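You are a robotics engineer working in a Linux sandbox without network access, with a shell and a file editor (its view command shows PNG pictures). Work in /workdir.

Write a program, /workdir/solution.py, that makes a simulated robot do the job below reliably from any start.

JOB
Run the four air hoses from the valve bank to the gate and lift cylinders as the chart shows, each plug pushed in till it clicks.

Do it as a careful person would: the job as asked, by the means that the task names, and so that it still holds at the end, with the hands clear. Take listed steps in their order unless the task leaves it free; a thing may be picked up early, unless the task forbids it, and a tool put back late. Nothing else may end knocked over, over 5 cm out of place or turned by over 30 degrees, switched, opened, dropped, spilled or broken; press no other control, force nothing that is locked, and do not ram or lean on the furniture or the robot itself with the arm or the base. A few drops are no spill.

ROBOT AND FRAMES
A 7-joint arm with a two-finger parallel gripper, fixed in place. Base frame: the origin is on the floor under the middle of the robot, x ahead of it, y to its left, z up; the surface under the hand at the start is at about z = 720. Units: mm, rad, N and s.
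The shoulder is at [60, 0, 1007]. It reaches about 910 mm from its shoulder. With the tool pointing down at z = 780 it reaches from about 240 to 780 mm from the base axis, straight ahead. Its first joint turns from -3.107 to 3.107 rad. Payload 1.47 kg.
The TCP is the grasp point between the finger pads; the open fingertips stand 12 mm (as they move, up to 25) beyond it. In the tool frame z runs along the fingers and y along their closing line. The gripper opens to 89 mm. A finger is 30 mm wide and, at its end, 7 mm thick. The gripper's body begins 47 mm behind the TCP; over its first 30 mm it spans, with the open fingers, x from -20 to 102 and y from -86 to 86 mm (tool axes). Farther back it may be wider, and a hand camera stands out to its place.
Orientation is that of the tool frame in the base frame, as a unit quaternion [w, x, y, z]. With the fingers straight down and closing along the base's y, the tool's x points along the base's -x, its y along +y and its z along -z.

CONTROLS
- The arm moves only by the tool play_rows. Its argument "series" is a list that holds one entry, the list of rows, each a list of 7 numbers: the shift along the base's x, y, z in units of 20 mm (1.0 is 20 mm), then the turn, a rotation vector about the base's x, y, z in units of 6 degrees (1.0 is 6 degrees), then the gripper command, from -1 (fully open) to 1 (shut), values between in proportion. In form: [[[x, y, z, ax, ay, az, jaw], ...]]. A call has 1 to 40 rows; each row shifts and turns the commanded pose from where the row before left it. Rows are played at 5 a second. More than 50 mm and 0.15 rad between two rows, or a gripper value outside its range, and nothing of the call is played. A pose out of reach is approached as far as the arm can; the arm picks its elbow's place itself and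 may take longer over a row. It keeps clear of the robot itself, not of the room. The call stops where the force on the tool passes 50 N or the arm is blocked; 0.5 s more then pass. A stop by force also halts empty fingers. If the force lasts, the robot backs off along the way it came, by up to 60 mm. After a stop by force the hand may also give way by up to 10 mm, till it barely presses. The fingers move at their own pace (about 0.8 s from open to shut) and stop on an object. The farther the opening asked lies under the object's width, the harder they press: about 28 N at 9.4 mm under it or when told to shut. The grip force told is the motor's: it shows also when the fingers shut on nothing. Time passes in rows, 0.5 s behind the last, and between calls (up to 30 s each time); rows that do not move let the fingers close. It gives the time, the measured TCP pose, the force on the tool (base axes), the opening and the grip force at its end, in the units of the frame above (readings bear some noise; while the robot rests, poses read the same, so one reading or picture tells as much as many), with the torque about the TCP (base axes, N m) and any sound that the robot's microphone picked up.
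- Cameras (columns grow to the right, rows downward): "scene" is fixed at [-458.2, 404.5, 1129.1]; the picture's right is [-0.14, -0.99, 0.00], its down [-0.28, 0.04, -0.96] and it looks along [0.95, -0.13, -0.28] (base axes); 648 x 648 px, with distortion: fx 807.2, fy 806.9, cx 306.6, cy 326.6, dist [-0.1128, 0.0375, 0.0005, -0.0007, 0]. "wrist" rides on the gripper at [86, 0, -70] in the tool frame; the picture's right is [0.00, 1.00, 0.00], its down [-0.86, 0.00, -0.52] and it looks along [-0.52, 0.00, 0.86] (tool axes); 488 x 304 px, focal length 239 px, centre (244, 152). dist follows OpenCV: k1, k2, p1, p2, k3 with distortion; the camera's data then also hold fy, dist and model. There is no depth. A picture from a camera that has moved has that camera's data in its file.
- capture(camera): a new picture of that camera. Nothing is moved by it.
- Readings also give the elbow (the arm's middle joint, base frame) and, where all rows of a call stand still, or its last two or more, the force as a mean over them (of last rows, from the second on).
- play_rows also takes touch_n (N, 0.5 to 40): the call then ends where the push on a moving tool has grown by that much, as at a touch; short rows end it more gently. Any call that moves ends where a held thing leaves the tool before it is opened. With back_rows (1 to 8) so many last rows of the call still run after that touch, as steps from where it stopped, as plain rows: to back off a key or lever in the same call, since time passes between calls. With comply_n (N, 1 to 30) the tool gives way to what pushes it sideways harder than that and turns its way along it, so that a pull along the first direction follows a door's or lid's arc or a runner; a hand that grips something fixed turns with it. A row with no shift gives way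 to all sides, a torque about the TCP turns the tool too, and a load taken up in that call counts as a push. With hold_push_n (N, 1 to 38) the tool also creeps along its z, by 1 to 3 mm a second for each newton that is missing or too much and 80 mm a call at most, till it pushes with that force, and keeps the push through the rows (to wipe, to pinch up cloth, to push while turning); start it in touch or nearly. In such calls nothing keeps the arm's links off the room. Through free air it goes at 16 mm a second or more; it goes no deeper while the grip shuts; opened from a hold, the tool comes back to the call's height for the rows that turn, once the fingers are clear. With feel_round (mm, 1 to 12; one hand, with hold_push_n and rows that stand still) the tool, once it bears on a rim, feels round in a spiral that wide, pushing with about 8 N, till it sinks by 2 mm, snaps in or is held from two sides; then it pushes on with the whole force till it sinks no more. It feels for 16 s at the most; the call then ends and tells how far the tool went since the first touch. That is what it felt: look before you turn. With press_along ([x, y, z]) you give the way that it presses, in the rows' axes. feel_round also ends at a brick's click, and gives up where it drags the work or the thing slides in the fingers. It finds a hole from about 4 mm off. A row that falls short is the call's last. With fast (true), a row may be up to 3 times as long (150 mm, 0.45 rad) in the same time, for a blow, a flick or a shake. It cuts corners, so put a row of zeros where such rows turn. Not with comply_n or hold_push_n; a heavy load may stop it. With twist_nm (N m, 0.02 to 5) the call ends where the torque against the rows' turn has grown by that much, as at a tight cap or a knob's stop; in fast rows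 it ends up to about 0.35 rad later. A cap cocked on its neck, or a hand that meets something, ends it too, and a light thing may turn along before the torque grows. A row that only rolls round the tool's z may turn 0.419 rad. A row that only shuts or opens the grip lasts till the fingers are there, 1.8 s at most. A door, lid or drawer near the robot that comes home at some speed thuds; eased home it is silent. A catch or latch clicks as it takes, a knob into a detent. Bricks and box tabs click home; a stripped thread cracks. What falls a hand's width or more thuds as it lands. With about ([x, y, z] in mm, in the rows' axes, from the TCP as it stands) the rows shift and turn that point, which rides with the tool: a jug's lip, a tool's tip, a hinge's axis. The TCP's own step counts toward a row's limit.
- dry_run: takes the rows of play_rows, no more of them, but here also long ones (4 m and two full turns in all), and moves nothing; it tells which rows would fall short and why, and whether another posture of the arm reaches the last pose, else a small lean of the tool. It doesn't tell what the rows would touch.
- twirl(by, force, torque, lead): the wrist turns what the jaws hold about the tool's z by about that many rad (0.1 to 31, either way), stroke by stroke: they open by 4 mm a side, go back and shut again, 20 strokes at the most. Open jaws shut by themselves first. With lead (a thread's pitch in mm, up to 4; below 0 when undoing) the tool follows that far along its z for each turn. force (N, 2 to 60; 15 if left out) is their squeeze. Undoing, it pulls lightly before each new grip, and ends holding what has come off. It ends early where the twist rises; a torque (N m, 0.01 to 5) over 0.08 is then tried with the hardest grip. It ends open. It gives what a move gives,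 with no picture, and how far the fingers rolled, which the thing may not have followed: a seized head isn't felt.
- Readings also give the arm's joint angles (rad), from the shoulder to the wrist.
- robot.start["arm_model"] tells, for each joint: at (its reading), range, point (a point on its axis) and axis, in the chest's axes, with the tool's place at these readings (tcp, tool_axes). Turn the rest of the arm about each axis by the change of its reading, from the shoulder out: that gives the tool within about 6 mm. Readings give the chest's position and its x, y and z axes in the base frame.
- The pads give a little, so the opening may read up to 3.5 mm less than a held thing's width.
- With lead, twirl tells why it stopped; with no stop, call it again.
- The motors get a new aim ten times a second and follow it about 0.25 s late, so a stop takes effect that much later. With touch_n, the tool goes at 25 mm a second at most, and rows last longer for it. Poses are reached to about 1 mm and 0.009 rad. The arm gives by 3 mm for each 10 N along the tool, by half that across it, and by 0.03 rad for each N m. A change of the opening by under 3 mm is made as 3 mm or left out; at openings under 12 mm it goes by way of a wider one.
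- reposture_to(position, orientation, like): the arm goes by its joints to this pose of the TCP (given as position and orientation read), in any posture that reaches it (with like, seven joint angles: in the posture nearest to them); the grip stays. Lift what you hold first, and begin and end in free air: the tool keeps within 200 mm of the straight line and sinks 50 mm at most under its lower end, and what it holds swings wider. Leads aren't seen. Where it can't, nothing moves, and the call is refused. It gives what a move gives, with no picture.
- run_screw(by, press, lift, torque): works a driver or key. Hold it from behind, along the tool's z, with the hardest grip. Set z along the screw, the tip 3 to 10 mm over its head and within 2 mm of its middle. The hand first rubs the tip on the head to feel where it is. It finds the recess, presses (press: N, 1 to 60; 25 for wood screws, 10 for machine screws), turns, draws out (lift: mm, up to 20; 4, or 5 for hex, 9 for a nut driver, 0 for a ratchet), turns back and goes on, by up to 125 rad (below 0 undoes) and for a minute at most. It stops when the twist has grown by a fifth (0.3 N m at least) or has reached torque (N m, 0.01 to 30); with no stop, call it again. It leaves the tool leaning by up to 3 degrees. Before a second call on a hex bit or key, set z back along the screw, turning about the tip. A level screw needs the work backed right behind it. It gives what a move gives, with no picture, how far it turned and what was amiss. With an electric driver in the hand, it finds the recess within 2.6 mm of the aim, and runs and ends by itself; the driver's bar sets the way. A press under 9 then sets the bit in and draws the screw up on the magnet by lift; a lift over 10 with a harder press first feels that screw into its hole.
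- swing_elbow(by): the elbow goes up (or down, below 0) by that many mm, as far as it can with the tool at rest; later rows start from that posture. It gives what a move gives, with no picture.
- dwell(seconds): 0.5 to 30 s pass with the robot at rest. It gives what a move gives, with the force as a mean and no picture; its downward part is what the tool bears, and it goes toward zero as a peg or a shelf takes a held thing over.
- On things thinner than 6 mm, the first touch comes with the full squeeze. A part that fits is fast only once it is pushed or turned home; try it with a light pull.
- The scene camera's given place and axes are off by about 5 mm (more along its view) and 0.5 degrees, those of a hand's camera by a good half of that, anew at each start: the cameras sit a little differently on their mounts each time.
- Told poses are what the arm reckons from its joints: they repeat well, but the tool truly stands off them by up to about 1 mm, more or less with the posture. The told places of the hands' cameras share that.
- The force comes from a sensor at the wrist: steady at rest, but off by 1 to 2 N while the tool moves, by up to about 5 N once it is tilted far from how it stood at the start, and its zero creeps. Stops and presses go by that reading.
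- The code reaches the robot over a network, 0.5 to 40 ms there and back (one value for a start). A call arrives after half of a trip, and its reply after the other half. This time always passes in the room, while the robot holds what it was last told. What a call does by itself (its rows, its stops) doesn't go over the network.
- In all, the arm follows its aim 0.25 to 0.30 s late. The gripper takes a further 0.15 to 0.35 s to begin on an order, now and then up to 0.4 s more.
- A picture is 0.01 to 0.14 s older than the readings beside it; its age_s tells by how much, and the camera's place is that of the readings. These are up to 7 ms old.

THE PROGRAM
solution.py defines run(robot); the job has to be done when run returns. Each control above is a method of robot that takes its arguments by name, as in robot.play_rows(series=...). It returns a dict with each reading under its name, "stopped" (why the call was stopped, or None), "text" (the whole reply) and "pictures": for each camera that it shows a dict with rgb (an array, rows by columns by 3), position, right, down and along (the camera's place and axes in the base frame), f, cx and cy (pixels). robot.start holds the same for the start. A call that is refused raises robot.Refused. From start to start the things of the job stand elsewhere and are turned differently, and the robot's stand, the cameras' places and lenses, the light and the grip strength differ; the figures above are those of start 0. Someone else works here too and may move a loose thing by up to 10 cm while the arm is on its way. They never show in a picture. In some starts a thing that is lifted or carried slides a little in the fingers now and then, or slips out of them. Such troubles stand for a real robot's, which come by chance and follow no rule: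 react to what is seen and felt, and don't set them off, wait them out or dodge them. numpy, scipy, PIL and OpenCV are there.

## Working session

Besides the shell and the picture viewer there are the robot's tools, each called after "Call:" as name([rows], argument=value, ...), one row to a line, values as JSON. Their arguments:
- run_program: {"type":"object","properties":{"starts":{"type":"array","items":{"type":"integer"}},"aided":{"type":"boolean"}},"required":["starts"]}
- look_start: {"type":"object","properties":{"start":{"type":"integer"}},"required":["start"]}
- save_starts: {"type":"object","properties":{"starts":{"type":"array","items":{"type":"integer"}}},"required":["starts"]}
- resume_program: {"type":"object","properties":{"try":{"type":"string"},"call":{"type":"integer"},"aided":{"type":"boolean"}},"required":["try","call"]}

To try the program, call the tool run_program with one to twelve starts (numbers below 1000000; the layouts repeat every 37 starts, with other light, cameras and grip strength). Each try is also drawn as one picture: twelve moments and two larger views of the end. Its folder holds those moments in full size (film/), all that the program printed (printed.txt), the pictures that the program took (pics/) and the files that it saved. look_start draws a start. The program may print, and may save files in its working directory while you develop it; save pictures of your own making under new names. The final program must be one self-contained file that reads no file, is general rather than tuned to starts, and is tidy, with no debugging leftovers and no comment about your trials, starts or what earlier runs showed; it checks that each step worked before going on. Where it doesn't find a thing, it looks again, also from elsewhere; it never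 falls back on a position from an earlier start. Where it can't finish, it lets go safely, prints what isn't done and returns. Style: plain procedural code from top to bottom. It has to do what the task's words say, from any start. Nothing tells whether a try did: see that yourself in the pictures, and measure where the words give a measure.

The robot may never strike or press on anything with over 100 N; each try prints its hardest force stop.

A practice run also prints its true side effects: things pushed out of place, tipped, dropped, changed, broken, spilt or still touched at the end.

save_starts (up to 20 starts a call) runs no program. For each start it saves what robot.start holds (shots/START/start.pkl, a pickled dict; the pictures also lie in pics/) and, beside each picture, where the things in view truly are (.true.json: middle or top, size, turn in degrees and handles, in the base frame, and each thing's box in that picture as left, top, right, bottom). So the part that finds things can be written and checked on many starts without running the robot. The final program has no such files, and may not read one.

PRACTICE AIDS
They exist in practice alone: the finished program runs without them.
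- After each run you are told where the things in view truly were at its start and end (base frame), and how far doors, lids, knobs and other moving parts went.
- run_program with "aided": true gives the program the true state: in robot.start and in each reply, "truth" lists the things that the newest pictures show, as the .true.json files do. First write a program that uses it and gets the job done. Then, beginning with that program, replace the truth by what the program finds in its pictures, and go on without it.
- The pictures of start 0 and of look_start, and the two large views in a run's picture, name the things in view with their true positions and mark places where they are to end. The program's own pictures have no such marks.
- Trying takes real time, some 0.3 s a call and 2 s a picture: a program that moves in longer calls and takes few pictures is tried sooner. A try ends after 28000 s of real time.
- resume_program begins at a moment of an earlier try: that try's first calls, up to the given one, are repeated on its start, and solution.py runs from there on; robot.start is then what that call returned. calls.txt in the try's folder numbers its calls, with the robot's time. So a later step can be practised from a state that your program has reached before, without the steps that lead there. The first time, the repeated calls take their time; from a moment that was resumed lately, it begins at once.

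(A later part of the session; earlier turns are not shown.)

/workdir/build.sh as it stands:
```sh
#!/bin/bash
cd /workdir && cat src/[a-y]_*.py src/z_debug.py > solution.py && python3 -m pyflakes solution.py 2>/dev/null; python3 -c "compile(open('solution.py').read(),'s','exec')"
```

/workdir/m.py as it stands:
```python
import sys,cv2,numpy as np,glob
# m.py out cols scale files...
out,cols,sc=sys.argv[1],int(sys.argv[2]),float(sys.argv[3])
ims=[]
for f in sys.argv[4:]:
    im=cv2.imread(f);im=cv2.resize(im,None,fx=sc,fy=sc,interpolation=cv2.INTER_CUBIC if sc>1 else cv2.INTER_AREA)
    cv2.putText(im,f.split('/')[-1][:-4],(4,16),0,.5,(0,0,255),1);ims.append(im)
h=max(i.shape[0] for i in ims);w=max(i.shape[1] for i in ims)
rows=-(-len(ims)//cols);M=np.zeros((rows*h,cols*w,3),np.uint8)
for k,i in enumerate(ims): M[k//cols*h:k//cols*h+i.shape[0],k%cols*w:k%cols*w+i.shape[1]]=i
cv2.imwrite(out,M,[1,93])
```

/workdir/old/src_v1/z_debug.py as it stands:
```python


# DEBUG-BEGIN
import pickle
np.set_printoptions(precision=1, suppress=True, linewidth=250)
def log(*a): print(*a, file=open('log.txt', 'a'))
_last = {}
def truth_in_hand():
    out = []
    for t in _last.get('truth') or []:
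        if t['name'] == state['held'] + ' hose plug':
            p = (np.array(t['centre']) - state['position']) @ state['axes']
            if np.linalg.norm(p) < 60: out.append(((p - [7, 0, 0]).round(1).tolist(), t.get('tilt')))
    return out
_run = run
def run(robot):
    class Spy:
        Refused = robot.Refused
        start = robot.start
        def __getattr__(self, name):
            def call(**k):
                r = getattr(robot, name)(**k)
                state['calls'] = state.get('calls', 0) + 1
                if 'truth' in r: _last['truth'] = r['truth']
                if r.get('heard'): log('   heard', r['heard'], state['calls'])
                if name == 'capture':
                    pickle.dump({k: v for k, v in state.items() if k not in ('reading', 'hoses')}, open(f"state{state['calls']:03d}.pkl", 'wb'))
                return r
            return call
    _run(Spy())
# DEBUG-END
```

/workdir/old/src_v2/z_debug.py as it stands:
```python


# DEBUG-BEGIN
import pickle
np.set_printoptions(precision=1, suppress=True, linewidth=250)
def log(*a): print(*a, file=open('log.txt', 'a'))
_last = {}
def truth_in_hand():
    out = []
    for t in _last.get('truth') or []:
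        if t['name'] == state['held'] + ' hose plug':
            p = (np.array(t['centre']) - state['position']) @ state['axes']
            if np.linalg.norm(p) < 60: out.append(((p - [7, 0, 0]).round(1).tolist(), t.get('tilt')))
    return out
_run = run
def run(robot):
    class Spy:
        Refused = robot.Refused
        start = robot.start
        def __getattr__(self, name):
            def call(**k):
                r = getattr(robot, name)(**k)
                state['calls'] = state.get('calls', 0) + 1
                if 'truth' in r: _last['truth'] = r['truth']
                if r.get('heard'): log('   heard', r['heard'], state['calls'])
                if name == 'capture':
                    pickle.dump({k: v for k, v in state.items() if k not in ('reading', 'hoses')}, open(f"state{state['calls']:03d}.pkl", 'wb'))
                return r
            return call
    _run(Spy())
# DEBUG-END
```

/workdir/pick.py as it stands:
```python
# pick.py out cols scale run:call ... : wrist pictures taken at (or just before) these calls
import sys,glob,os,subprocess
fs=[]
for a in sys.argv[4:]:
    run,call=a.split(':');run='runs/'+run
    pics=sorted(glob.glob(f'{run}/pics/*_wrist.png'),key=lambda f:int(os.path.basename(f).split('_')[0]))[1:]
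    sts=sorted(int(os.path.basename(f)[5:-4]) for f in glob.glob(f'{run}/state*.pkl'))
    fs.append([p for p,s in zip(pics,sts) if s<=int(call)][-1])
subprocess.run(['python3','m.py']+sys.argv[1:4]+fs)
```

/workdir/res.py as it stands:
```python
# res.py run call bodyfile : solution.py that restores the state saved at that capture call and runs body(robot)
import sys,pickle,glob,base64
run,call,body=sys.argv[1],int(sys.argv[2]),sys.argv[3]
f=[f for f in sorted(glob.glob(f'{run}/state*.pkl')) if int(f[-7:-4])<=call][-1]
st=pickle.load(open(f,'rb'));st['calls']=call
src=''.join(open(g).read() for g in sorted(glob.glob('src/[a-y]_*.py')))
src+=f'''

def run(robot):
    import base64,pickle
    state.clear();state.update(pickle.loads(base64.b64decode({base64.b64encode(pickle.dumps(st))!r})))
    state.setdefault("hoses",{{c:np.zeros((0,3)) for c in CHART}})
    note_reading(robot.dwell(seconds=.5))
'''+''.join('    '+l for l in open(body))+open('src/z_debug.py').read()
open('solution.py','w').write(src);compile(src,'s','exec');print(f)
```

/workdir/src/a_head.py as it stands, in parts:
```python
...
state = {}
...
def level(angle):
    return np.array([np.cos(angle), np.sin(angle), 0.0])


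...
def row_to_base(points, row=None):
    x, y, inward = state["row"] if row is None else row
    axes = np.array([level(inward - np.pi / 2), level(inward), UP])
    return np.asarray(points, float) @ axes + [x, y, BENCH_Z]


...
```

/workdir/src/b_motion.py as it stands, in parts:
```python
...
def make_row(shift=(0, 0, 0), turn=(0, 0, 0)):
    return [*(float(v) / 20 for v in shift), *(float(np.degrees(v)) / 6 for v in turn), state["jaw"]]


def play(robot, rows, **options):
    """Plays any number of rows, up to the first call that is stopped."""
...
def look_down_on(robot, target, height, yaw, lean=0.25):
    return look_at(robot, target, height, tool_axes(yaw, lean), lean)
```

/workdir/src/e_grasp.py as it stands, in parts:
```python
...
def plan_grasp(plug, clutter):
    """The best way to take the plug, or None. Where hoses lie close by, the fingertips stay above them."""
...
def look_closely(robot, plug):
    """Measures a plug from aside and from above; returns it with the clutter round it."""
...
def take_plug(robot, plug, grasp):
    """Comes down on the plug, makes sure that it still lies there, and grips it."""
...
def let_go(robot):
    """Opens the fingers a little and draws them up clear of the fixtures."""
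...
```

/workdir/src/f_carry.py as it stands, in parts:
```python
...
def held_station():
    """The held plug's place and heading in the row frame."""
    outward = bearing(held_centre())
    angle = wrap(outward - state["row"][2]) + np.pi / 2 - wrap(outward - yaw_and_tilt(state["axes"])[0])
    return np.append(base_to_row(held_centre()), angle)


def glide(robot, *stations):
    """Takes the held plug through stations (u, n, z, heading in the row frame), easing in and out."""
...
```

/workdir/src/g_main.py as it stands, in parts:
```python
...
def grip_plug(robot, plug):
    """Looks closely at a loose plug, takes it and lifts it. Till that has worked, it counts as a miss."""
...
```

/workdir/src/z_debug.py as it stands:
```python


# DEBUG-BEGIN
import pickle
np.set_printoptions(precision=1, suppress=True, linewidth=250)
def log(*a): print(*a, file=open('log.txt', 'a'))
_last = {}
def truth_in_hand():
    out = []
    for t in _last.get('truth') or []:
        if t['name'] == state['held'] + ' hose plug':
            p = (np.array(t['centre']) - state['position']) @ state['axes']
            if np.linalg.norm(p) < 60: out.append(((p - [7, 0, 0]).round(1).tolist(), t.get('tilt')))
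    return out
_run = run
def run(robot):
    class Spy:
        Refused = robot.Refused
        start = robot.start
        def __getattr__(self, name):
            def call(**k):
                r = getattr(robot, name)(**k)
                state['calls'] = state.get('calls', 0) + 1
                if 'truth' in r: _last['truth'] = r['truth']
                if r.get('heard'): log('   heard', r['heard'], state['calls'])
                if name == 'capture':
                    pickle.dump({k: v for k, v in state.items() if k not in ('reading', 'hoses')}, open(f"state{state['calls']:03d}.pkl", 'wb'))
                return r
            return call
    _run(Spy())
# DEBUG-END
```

```bash
cd /workdir && cat runs/022_start9/log.txt; python3 pick.py /tmp/b.png 2 2 022_start9:27 022_start9:29
```

```text
fit 26 26 [0, 1, 2, 3, 4, 5, 6, 7, 8, 9, 10, 11] [487.3 219.9   0.8  -0.2  -0.1   0.2  -0.   -0.    0.1   0.2] [-0.1 -0.1 -0.1] 0.09746512959983093
[('red', array([-190.,   87.,    8.])), ('yellow', array([-278.,  138.,    8.])), ('green', array([-180.,  -77.,    8.])), ('red', array([312., 105.,   8.])), ('blue', array([-349.,  -39.,    8.])), ('blue', array([ 140., -160.,    8.])), ('yellow', array([205., 274.,   8.])), ('green', array([ 318., -140.,    8.]))]
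```

View /tmp/b.png

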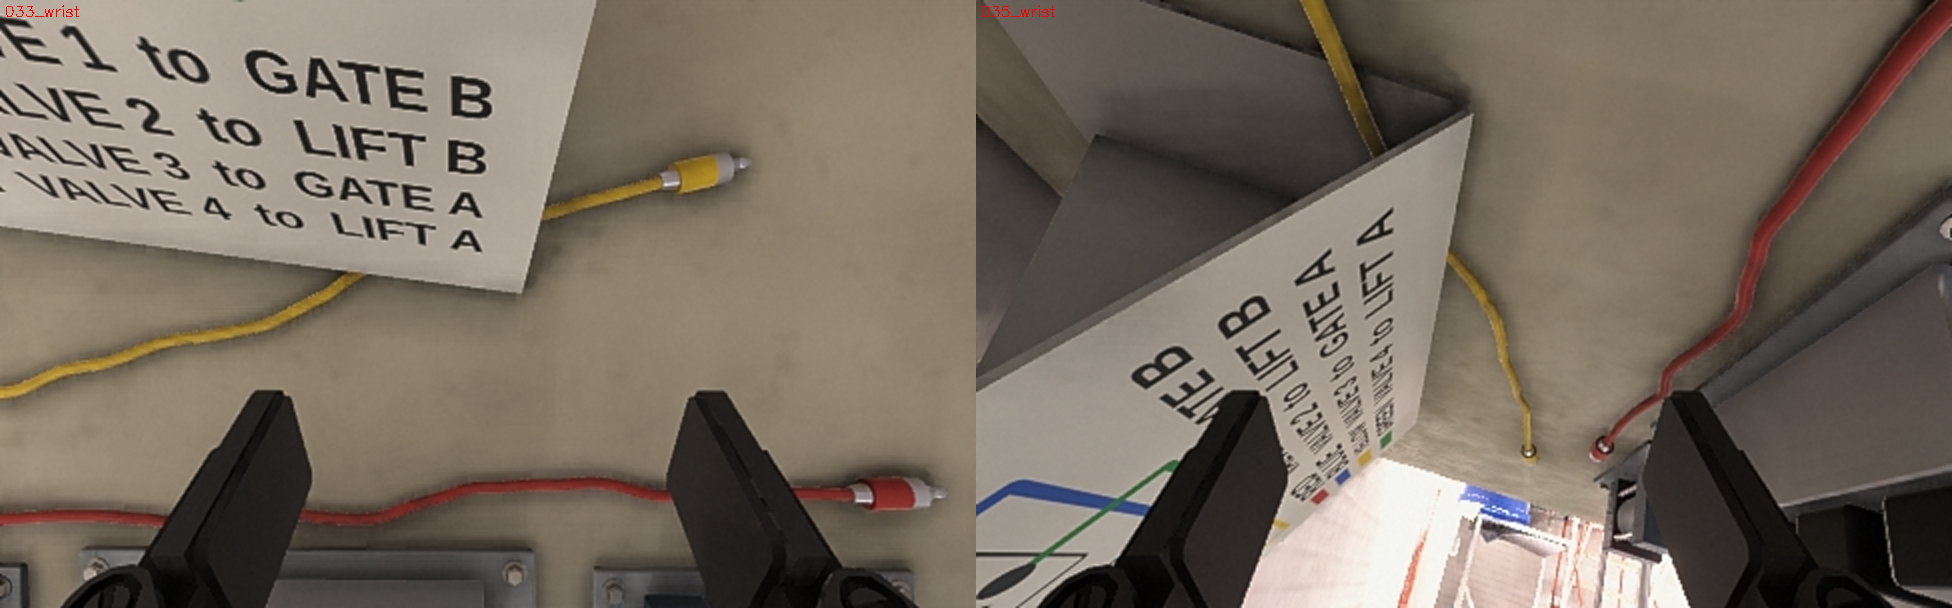

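```bash
cd /workdir && cat > body9.py <<'E'
plug = dict(colour="yellow", centre=row_to_base([205, 274, 8]), axis=level(state["row"][2] - np.pi / 2 + 0.3))
plug, clutter = look_closely(robot, plug)
take_plug(robot, plug, plan_grasp(plug, clutter))
log(held_station())
for station in ([205, 274, 16, 0.3], [220, 235, 16, 0.0], [245, 200, 16, -0.1], [275, 180, 16, -0.1], [310, 165, 16, -0.1], [350, 150, 16, -0.1]):
    glide(robot, station)
    log(station, state["reading"]["wrist_force"], state["reading"]["width"])
    robot.capture(camera="scene")
let_go(robot)
look_down_on(robot, row_to_base([100, 215, 0]), 260, state["row"][2], 0.5)
look_down_on(robot, row_to_base([0, 130, 0]), 400, state["row"][2], 0.4)
E
python3 res.py runs/022_start9 29 body9.py
```

```text
runs/022_start9/state029.pkl
```

Call:
resume_program(try="022_start9", call=29)

```text
start 9: the program crashed; ended at 56 s after 6 calls; force stops 0; side effects: air chart is still touched; picture: runs/023_start9/film.png
truly, at the start (base frame, mm): red air hose middle [598.0, 244.0, 724.0]; red hose plug middle [409.0, 420.0, 728.0], turned -169.0 degrees; red hose plug middle [787.0, 68.0, 728.0], turned -158.0 degrees; blue air hose middle [343.0, 221.0, 724.0]; blue hose plug middle [210.0, 442.0, 728.0], turned 58.0 degrees; blue hose plug middle [477.0, 0.0, 728.0], turned -159.0 degrees; yellow air hose middle [605.0, 385.0, 727.0]; yellow hose plug middle [383.0, 517.0, 728.0], turned -121.0 degrees; yellow hose plug middle [831.0, 264.0, 729.0], turned 48.0 degrees; green air hose middle [459.0, 95.0, 724.0]; green hose plug middle [301.0, 299.0, 728.0], turned 175.0 degrees; green hose plug middle [617.0, -109.0, 728.0], turned -162.0 degrees
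truly, at the end (base frame, mm): red air hose middle [598.0, 244.0, 724.0]; red hose plug middle [409.0, 420.0, 728.0], turned -169.0 degrees; red hose plug middle [787.0, 68.0, 728.0], turned -158.0 degrees; blue air hose middle [343.0, 221.0, 724.0]; blue hose plug middle [210.0, 442.0, 728.0], turned 58.0 degrees; blue hose plug middle [477.0, 0.0, 728.0], turned -159.0 degrees; yellow air hose middle [602.0, 388.0, 727.0]; yellow hose plug middle [382.0, 517.0, 728.0], turned -128.0 degrees; yellow hose plug middle [838.0, 290.0, 729.0], turned 55.0 degrees; green air hose middle [459.0, 95.0, 724.0]; green hose plug middle [301.0, 299.0, 728.0], turned 175.0 degrees; green hose plug middle [617.0, -109.0, 728.0], turned -162.0 degrees; hose chart middle [662.0, 520.0, 853.0], turned -51.0 degrees
Traceback (most recent call last):
  File "solution.py", line 1365, in run
    _run(Spy())
    ~~~~^^^^^^^
  File "solution.py", line 1326, in run
    plug, clutter = look_closely(robot, plug)
                    ~~~~~~~~~~~~^^^^^^^^^^^^^
  File "solution.py", line 785, in look_closely
    raise Trouble(f"the {plug['colour']} plug is not where it was seen")
<run_path>.Trouble: the yellow plug is not where it was seen
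```

```bash
cd /workdir && cat > body9.py <<'E'
plug = dict(colour="yellow", centre=row_to_base([-278, 138, 8]), axis=level(state["row"][2] + np.pi / 2 + 0.2))
grip_plug(robot, plug)
log(held_station())
for station in ([-60, 110, 240, np.pi / 2], [200, 110, 180, 0], [300, 110, 120, 0], [350, 100, 100, 0], [400, 80, 100, 0], [440, 50, 100, 0], [460, 0, 100, 0]):
    glide(robot, station)
    log(station, state["reading"]["wrist_force"], state["reading"]["width"], held_station())
    robot.capture(camera="scene")
E
python3 res.py runs/022_start9 25 body9.py
```

```text
runs/022_start9/state025.pkl
```

Call:
resume_program(try="022_start9", call=27)

```text
start 9: the program crashed; ended at 54 s after 5 calls; force stops 0; side effects: none; picture: runs/024_start9/film.png
truly, at the start (base frame, mm): red air hose middle [598.0, 244.0, 724.0]; red hose plug middle [409.0, 420.0, 728.0], turned -169.0 degrees; red hose plug middle [787.0, 68.0, 728.0], turned -158.0 degrees; blue air hose middle [343.0, 221.0, 724.0]; blue hose plug middle [210.0, 442.0, 728.0], turned 58.0 degrees; blue hose plug middle [477.0, 0.0, 728.0], turned -159.0 degrees; yellow air hose middle [605.0, 385.0, 727.0]; yellow hose plug middle [383.0, 517.0, 728.0], turned -121.0 degrees; yellow hose plug middle [831.0, 264.0, 729.0], turned 48.0 degrees; green air hose middle [459.0, 95.0, 724.0]; green hose plug middle [301.0, 299.0, 728.0], turned 175.0 degrees; green hose plug middle [617.0, -109.0, 728.0], turned -162.0 degrees
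truly, at the end (base frame, mm): red air hose middle [598.0, 244.0, 724.0]; red hose plug middle [409.0, 420.0, 728.0], turned -169.0 degrees; red hose plug middle [787.0, 68.0, 728.0], turned -158.0 degrees; blue air hose middle [343.0, 221.0, 724.0]; blue hose plug middle [210.0, 442.0, 728.0], turned 58.0 degrees; blue hose plug middle [477.0, 0.0, 728.0], turned -159.0 degrees; yellow air hose middle [605.0, 385.0, 727.0]; yellow hose plug middle [383.0, 517.0, 728.0], turned -121.0 degrees; yellow hose plug middle [831.0, 264.0, 729.0], turned 48.0 degrees; green air hose middle [459.0, 95.0, 724.0]; green hose plug middle [301.0, 299.0, 728.0], turned 175.0 degrees; green hose plug middle [617.0, -109.0, 728.0], turned -162.0 degrees; hose chart middle [667.0, 511.0, 853.0], turned -52.0 degrees
Traceback (most recent call last):
  File "solution.py", line 1361, in run
    _run(Spy())
    ~~~~^^^^^^^
  File "solution.py", line 1326, in run
    grip_plug(robot, plug)
    ~~~~~~~~~^^^^^^^^^^^^^
  File "solution.py", line 1133, in grip_plug
    plug, clutter = look_closely(robot, plug)
                    ~~~~~~~~~~~~^^^^^^^^^^^^^
  File "solution.py", line 782, in look_closely
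    near = [other for other in plugs_in_picture(cameras[-1], plug["colour"])
                               ~~~~~~~~~~~~~~~~^^^^^^^^^^^^^^^^^^^^^^^^^^^^^
  File "solution.py", line 625, in plugs_in_picture
    core = ndimage.gaussian_filter(cv2.filter2D(seen_on(camera, grid, colour), -1, disc / disc.sum()), 1.0)
                                                ~~~~~~~^^^^^^^^^^^^^^^^^^^^^^
  File "solution.py", line 587, in seen_on
    return sample(colour_share(camera, colour), pixels) * sample(open_view(camera), pixels)
                  ~~~~~~~~~~~~^^^^^^^^^^^^^^^^
  File "solution.py", line 555, in colour_share
    tint = tints(camera["rgb"]) - state["bench tint"]
                                  ~~~~~^^^^^^^^^^^^^^
KeyError: 'bench tint'
```

```bash
cd /workdir && python3 res.py runs/022_start9 27 body9.py
```

```text
runs/022_start9/state027.pkl
```

Call:
resume_program(try="022_start9", call=27)

```text
start 9: the program ran to its end; ended at 85 s after 26 calls; force stops 0; side effects: air yellow hose a is still touched; picture: runs/025_start9/film.png
truly, at the start (base frame, mm): red air hose middle [598.0, 244.0, 724.0]; red hose plug middle [409.0, 420.0, 728.0], turned -169.0 degrees; red hose plug middle [787.0, 68.0, 728.0], turned -158.0 degrees; blue air hose middle [343.0, 221.0, 724.0]; blue hose plug middle [210.0, 442.0, 728.0], turned 58.0 degrees; blue hose plug middle [477.0, 0.0, 728.0], turned -159.0 degrees; yellow air hose middle [605.0, 385.0, 727.0]; yellow hose plug middle [383.0, 517.0, 728.0], turned -121.0 degrees; yellow hose plug middle [831.0, 264.0, 729.0], turned 48.0 degrees; green air hose middle [459.0, 95.0, 724.0]; green hose plug middle [301.0, 299.0, 728.0], turned 175.0 degrees; green hose plug middle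 [617.0, -109.0, 728.0], turned -162.0 degrees
truly, at the end (base frame, mm): red air hose middle [598.0, 244.0, 724.0]; red hose plug middle [409.0, 420.0, 728.0], turned -169.0 degrees; red hose plug middle [787.0, 68.0, 728.0], turned -158.0 degrees; blue air hose middle [343.0, 221.0, 724.0]; blue hose plug middle [210.0, 442.0, 728.0], turned 58.0 degrees; blue hose plug middle [477.0, 0.0, 728.0], turned -159.0 degrees; yellow air hose middle [784.0, 107.0, 750.0]; yellow hose plug middle [817.0, -111.0, 820.0], turned 21.0 degrees; yellow hose plug middle [914.0, 264.0, 728.0], turned -74.0 degrees; green air hose middle [459.0, 95.0, 724.0]; green hose plug middle [301.0, 299.0, 728.0], turned 175.0 degrees; green hose plug middle [617.0, -109.0, 728.0], turned -162.0 degrees
```

```bash
cd /workdir && cat runs/025_start9/log.txt; ls runs/025_start9/pics | grep scene.png; python3 - <<'E'
import cv2,glob,numpy as np
fs=sorted(glob.glob('/workdir/runs/025_start9/pics/*scene.png'))[-8:]
ims=[cv2.imread(f)[:400,60:540] for f in fs];ims+=[ims[0]*0]*(-len(ims)%4)
cv2.imwrite('/tmp/a.png',np.vstack([np.hstack(ims[i:i+4]) for i in range(0,len(ims),4)]))
E
```

```text
close yellow [-276.   139.     6.1] [192.1  -4.5] 0.9
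hover [0.3 0.  0. ] 0.7 0.89
grip 1.0 [ 1.5 -0.7 17.7] 15.7 [-0.3, -0.2, 0.3]
[-276.9  138.8   75.2    3.4]
[-60, 110, 240, 1.5707963267948966] [0.0, 0.0, -1.3] 15.7 [-59.6 110.3 239.8   1.6]
[200, 110, 180, 0] [-0.1, 0.1, -0.3] 15.7 [199.5 110.1 179.    0. ]
[300, 110, 120, 0] [-0.8, 0.5, -0.3] 15.7 [299.9 109.2 120.2  -0. ]
[350, 100, 100, 0] [-0.8, 0.8, -0.2] 15.7 [350.  100.9 100.3   0. ]
[400, 80, 100, 0] [-0.4, 0.7, -0.2] 15.7 [399.8  79.3 100.6   0. ]
[440, 50, 100, 0] [-0.5, 1.0, -0.7] 15.7 [439.4  50.7  99.7  -0. ]
[460, 0, 100, 0] [-0.2, 1.4, -0.6] 15.7 [460.9  -0.3  99.    0. ]
053_scene.png
055_scene.png
057_scene.png
059_scene.png
061_scene.png
063_scene.png
065_scene.png
```

View /tmp/a.png

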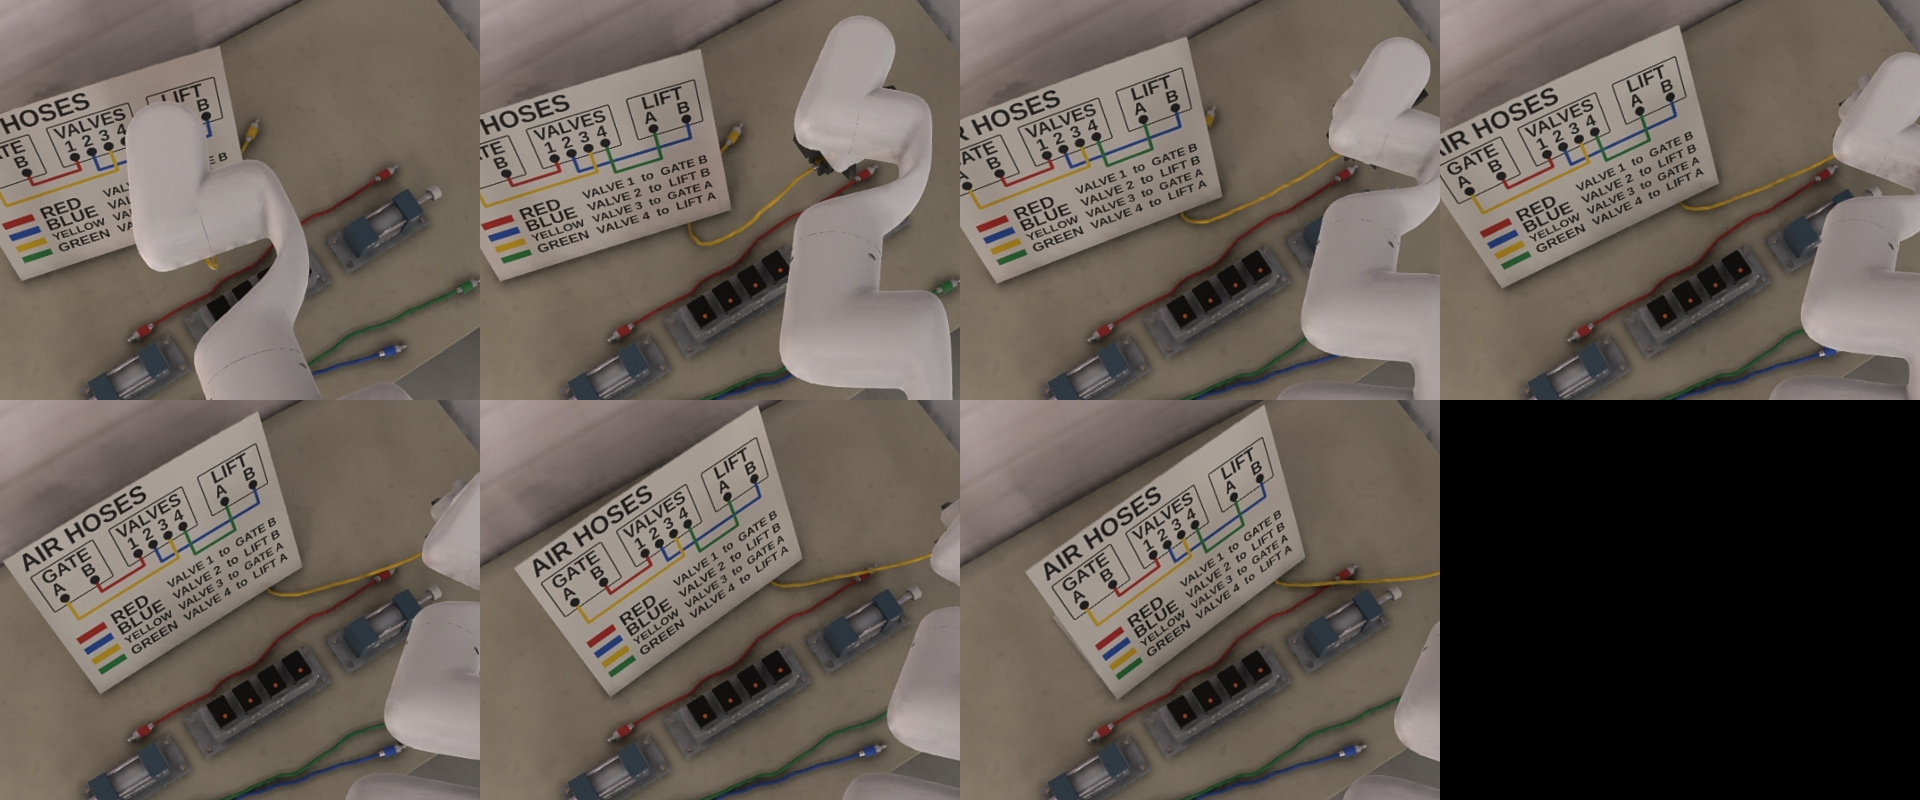

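```bash
cd /workdir && cat > body9.py <<'E'
plug = dict(colour="yellow", centre=row_to_base([-278, 138, 8]), axis=level(state["row"][2] + np.pi / 2 + 0.2))
grip_plug(robot, plug)
robot.capture(camera="scene")
for station in ([-100, 100, 200, np.pi * .75], [60, 80, 200, np.pi / 4], [220, 130, 130, 0], [260, 150, 90, 0]):
    glide(robot, station)
    log(station, state["reading"]["wrist_force"], state["reading"]["width"], held_station())
    robot.capture(camera="scene")
d = row_to_base([140, -40, 20]) - row_to_base([0, 0, 0])
play(robot, [make_row(d), make_row(d * 0.3), make_row()], fast=True)
log(state["reading"]["text"], held_station())
robot.capture(camera="scene")
robot.dwell(seconds=2)
robot.capture(camera="scene")
E
python3 res.py runs/022_start9 27 body9.py; cat > sc.py <<'E'
import cv2,glob,numpy as np,sys
fs=sorted(glob.glob(f'/workdir/runs/{sys.argv[1]}*/pics/*scene.png'))[-8:]
ims=[cv2.imread(f)[:330,20:500] for f in fs];ims+=[ims[0]*0]*(-len(ims)%4)
cv2.imwrite('/tmp/a.png',np.vstack([np.hstack(ims[i:i+4]) for i in range(0,len(ims),4)]))
E
```

```text
runs/022_start9/state027.pkl
```

Call:
resume_program(try="022_start9", call=27)

```text
start 9: the program ran to its end; ended at 84 s after 25 calls; force stops 0; side effects: air yellow hose a is still touched; picture: runs/026_start9/film.png
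truly, at the start (base frame, mm): red air hose middle [598.0, 244.0, 724.0]; red hose plug middle [409.0, 420.0, 728.0], turned -169.0 degrees; red hose plug middle [787.0, 68.0, 728.0], turned -158.0 degrees; blue air hose middle [343.0, 221.0, 724.0]; blue hose plug middle [210.0, 442.0, 728.0], turned 58.0 degrees; blue hose plug middle [477.0, 0.0, 728.0], turned -159.0 degrees; yellow air hose middle [605.0, 385.0, 727.0]; yellow hose plug middle [383.0, 517.0, 728.0], turned -121.0 degrees; yellow hose plug middle [831.0, 264.0, 729.0], turned 48.0 degrees; green air hose middle [459.0, 95.0, 724.0]; green hose plug middle [301.0, 299.0, 728.0], turned 175.0 degrees; green hose plug middle [617.0, -109.0, 728.0], turned -162.0 degrees
truly, at the end (base frame, mm): red air hose middle [598.0, 244.0, 724.0]; red hose plug middle [409.0, 420.0, 728.0], turned -169.0 degrees; red hose plug middle [787.0, 68.0, 728.0], turned -158.0 degrees; blue air hose middle [343.0, 221.0, 724.0]; blue hose plug middle [210.0, 442.0, 728.0], turned 58.0 degrees; blue hose plug middle [477.0, 0.0, 728.0], turned -159.0 degrees; yellow air hose middle [745.0, 259.0, 755.0]; yellow hose plug middle [819.0, 69.0, 821.0], turned 38.0 degrees; yellow hose plug middle [877.0, 382.0, 728.0], turned 98.0 degrees; green air hose middle [459.0, 95.0, 724.0]; green hose plug middle [301.0, 299.0, 728.0], turned 175.0 degrees; green hose plug middle [617.0, -109.0, 728.0], turned -162.0 degrees; hose chart middle [677.0, 503.0, 853.0], turned -48.0 degrees
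```

```bash
cd /workdir && python3 sc.py 026; cut -c1-200 runs/026_start9/log.txt | head -20
```

```text
close yellow [-276.   139.1    5.8] [192.4  -4.3] 0.9
hover [0.3 0.1 0. ] 0.1 0.88
grip 0.4 [ 2.  -0.3 17.4] 15.7 [-0.7, -0.3, 0.5]
[-100, 100, 200, 2.356194490192345] [-0.2, 0.2, -0.6] 15.7 [-99.6  99.4 200.2   2.4]
[60, 80, 200, 0.7853981633974483] [-0.1, 0.2, -0.6] 16.0 [ 59.7  80.6 201.5   0.8]
[220, 130, 130, 0] [-0.6, -0.1, 0.1] 16.0 [221.2 130.  128.9   0. ]
[260, 150, 90, 0] [-0.7, -0.2, -0.2] 16.0 [259.5 150.   90.   -0. ]
time: 81.7
position: [810.3, 74.4, 838.0]
orientation: [-0.042, 0.921, -0.382, 0.055]
wrist_force: [-0.5, 0.4, 0.0]
moment: [0.01, -0.02, -0.01]
width: 16.0
grip_force: 27.8
joint angles: [0.157, 1.328, -0.382, 0.353, 0.403, 1.349, 0.808]
elbow: [356.0, 27.0, 1029.8]
out of reach, approached as far as the arm can: row 1 (row 1: the arm is stretched; short by 67.0 mm and 0.0 rad)
joints allow a turn about the tool's z of: [2.269, -3.84]
chest position: [-0.1, -0.1, 1007.0]
chest axes: [[1.0, 0.0, 0.0], [0.0, 1.0, 0.0], [0.0, 0.0, 1.0]] [334.6 127.5 100.9  -0. ]
```

View /tmp/a.png

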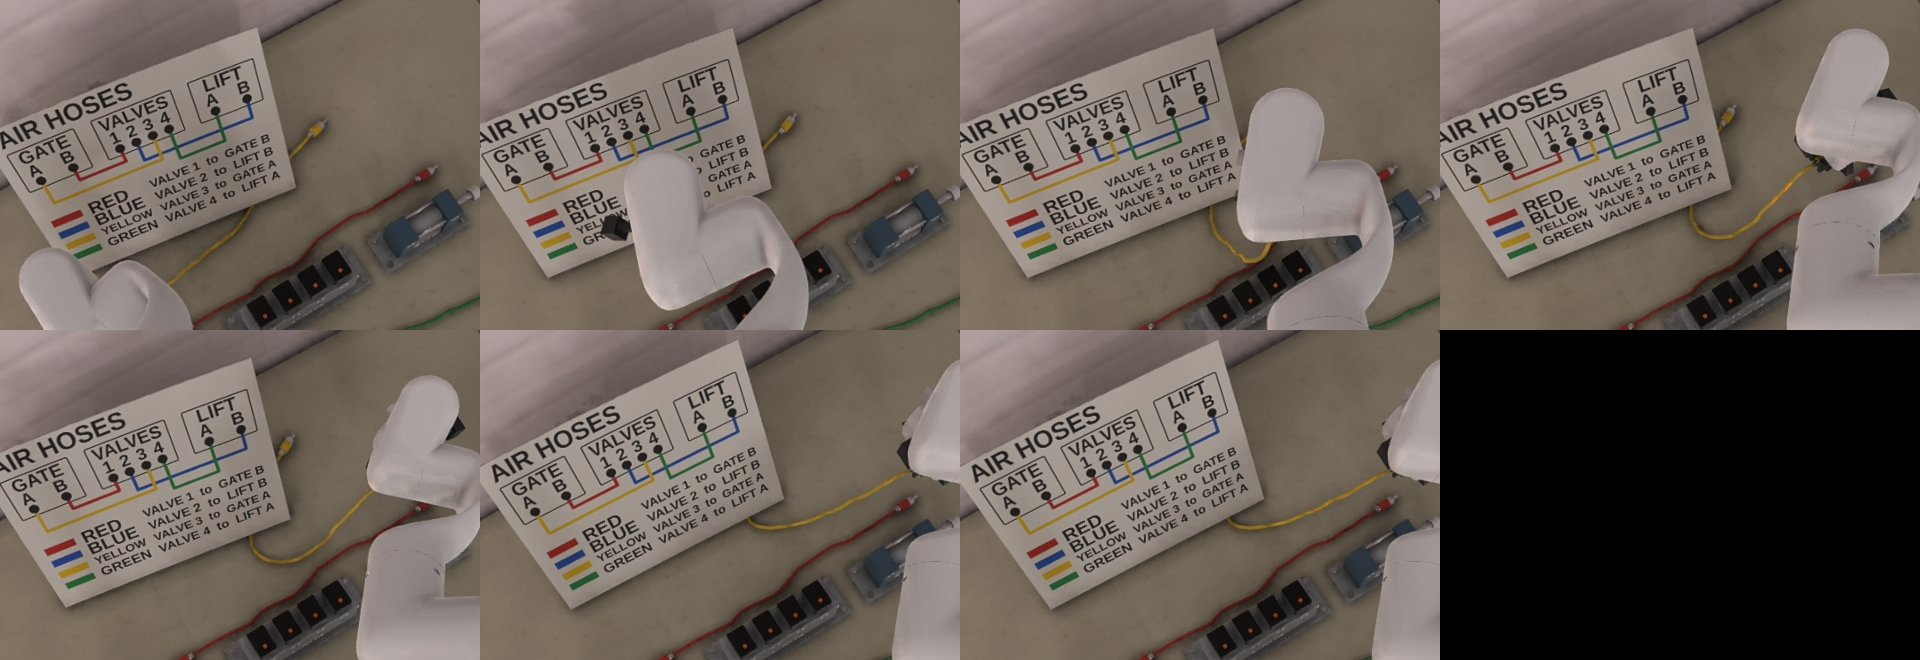

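```bash
cd /workdir && cat > body9.py <<'E'
plug = dict(colour="yellow", centre=row_to_base([-278, 138, 8]), axis=level(state["row"][2] + np.pi / 2 + 0.2))
grip_plug(robot, plug)
robot.capture(camera="scene")
glide(robot, [-100, 100, 200, np.pi * .75], [60, 80, 200, np.pi / 4], [170, 100, 120, -0.3])
robot.capture(camera="scene")
for k in range(2):
    d = row_to_base([135, -55, 0]) - row_to_base([0, 0, 0])
    play(robot, [make_row(d), make_row(d), make_row()], fast=True)
    log(state["reading"]["text"], held_station())
    robot.capture(camera="scene")
    glide(robot, [170, 100, 120, -0.3])
    robot.capture(camera="scene")
look_down_on(robot, row_to_base([0, 130, 0]), 400, state["row"][2], 0.4)
E
python3 res.py runs/022_start9 27 body9.py
```

```text
runs/022_start9/state027.pkl
```

Call:
resume_program(try="022_start9", call=27)

```text
start 9: the program ran to its end; ended at 93 s after 28 calls; force stops 0; side effects: air yellow hose a is still touched; picture: runs/027_start9/film.png
truly, at the start (base frame, mm): red air hose middle [598.0, 244.0, 724.0]; red hose plug middle [409.0, 420.0, 728.0], turned -169.0 degrees; red hose plug middle [787.0, 68.0, 728.0], turned -158.0 degrees; blue air hose middle [343.0, 221.0, 724.0]; blue hose plug middle [210.0, 442.0, 728.0], turned 58.0 degrees; blue hose plug middle [477.0, 0.0, 728.0], turned -159.0 degrees; yellow air hose middle [605.0, 385.0, 727.0]; yellow hose plug middle [383.0, 517.0, 728.0], turned -121.0 degrees; yellow hose plug middle [831.0, 264.0, 729.0], turned 48.0 degrees; green air hose middle [459.0, 95.0, 724.0]; green hose plug middle [301.0, 299.0, 728.0], turned 175.0 degrees; green hose plug middle [617.0, -109.0, 728.0], turned -162.0 degrees
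truly, at the end (base frame, mm): red air hose middle [576.0, 241.0, 724.0]; red hose plug middle [401.0, 431.0, 728.0], turned -163.0 degrees; red hose plug middle [764.0, 66.0, 728.0], turned -132.0 degrees; blue air hose middle [343.0, 221.0, 724.0]; blue hose plug middle [210.0, 442.0, 728.0], turned 58.0 degrees; blue hose plug middle [477.0, 0.0, 728.0], turned -159.0 degrees; yellow air hose middle [602.0, 229.0, 818.0]; yellow hose plug middle [553.0, 285.0, 1009.0], turned 97.0 degrees; green air hose middle [459.0, 95.0, 724.0]; green hose plug middle [301.0, 299.0, 728.0], turned 175.0 degrees; green hose plug middle [617.0, -109.0, 728.0], turned -162.0 degrees; hose chart middle [620.0, 378.0, 855.0], turned -56.0 degrees
```

```bash
cd /workdir && python3 sc.py 027; grep "^time\|reach\|stop\|chest axes" runs/027_start9/log.txt | cut -c1-200
```

```text
time: 80.8
out of reach, approached as far as the arm can: row 2 (row 2: the arm is stretched; short by 41.0 mm and 0.0 rad)
chest axes: [[1.0, -0.0001, 0.0], [0.0001, 1.0, 0.0], [0.0, 0.0, 1.0]] [401.2   5.9 120.8  -0.3]
time: 86.1
out of reach, approached as far as the arm can: row 2 (row 2: the arm is stretched; short by 37.0 mm and 0.0 rad)
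chest axes: [[1.0, -0.0001, 0.0], [0.0001, 1.0, 0.0], [0.0, 0.0, 1.0]] [405.2   2.4 119.5  -0.3]
```

View /tmp/a.png

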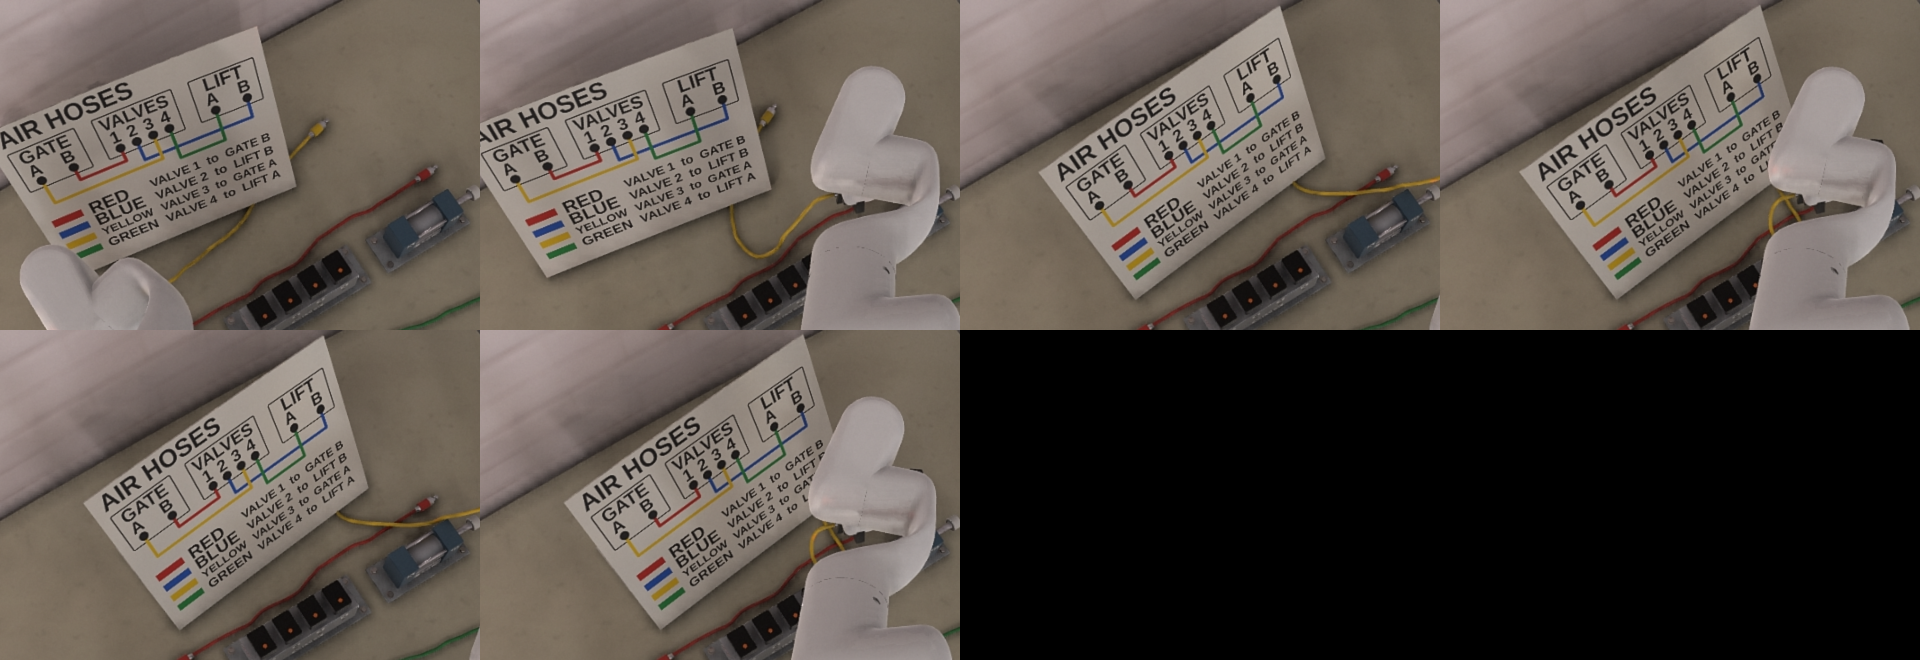

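```bash
cd /workdir && ./build.sh && python3 -c "print([l+74 for l in (11,16,18,21,22,24,27,30,31,32,33,35)])"
```

```text
[85, 90, 92, 95, 96, 98, 101, 104, 105, 106, 107, 109]
```

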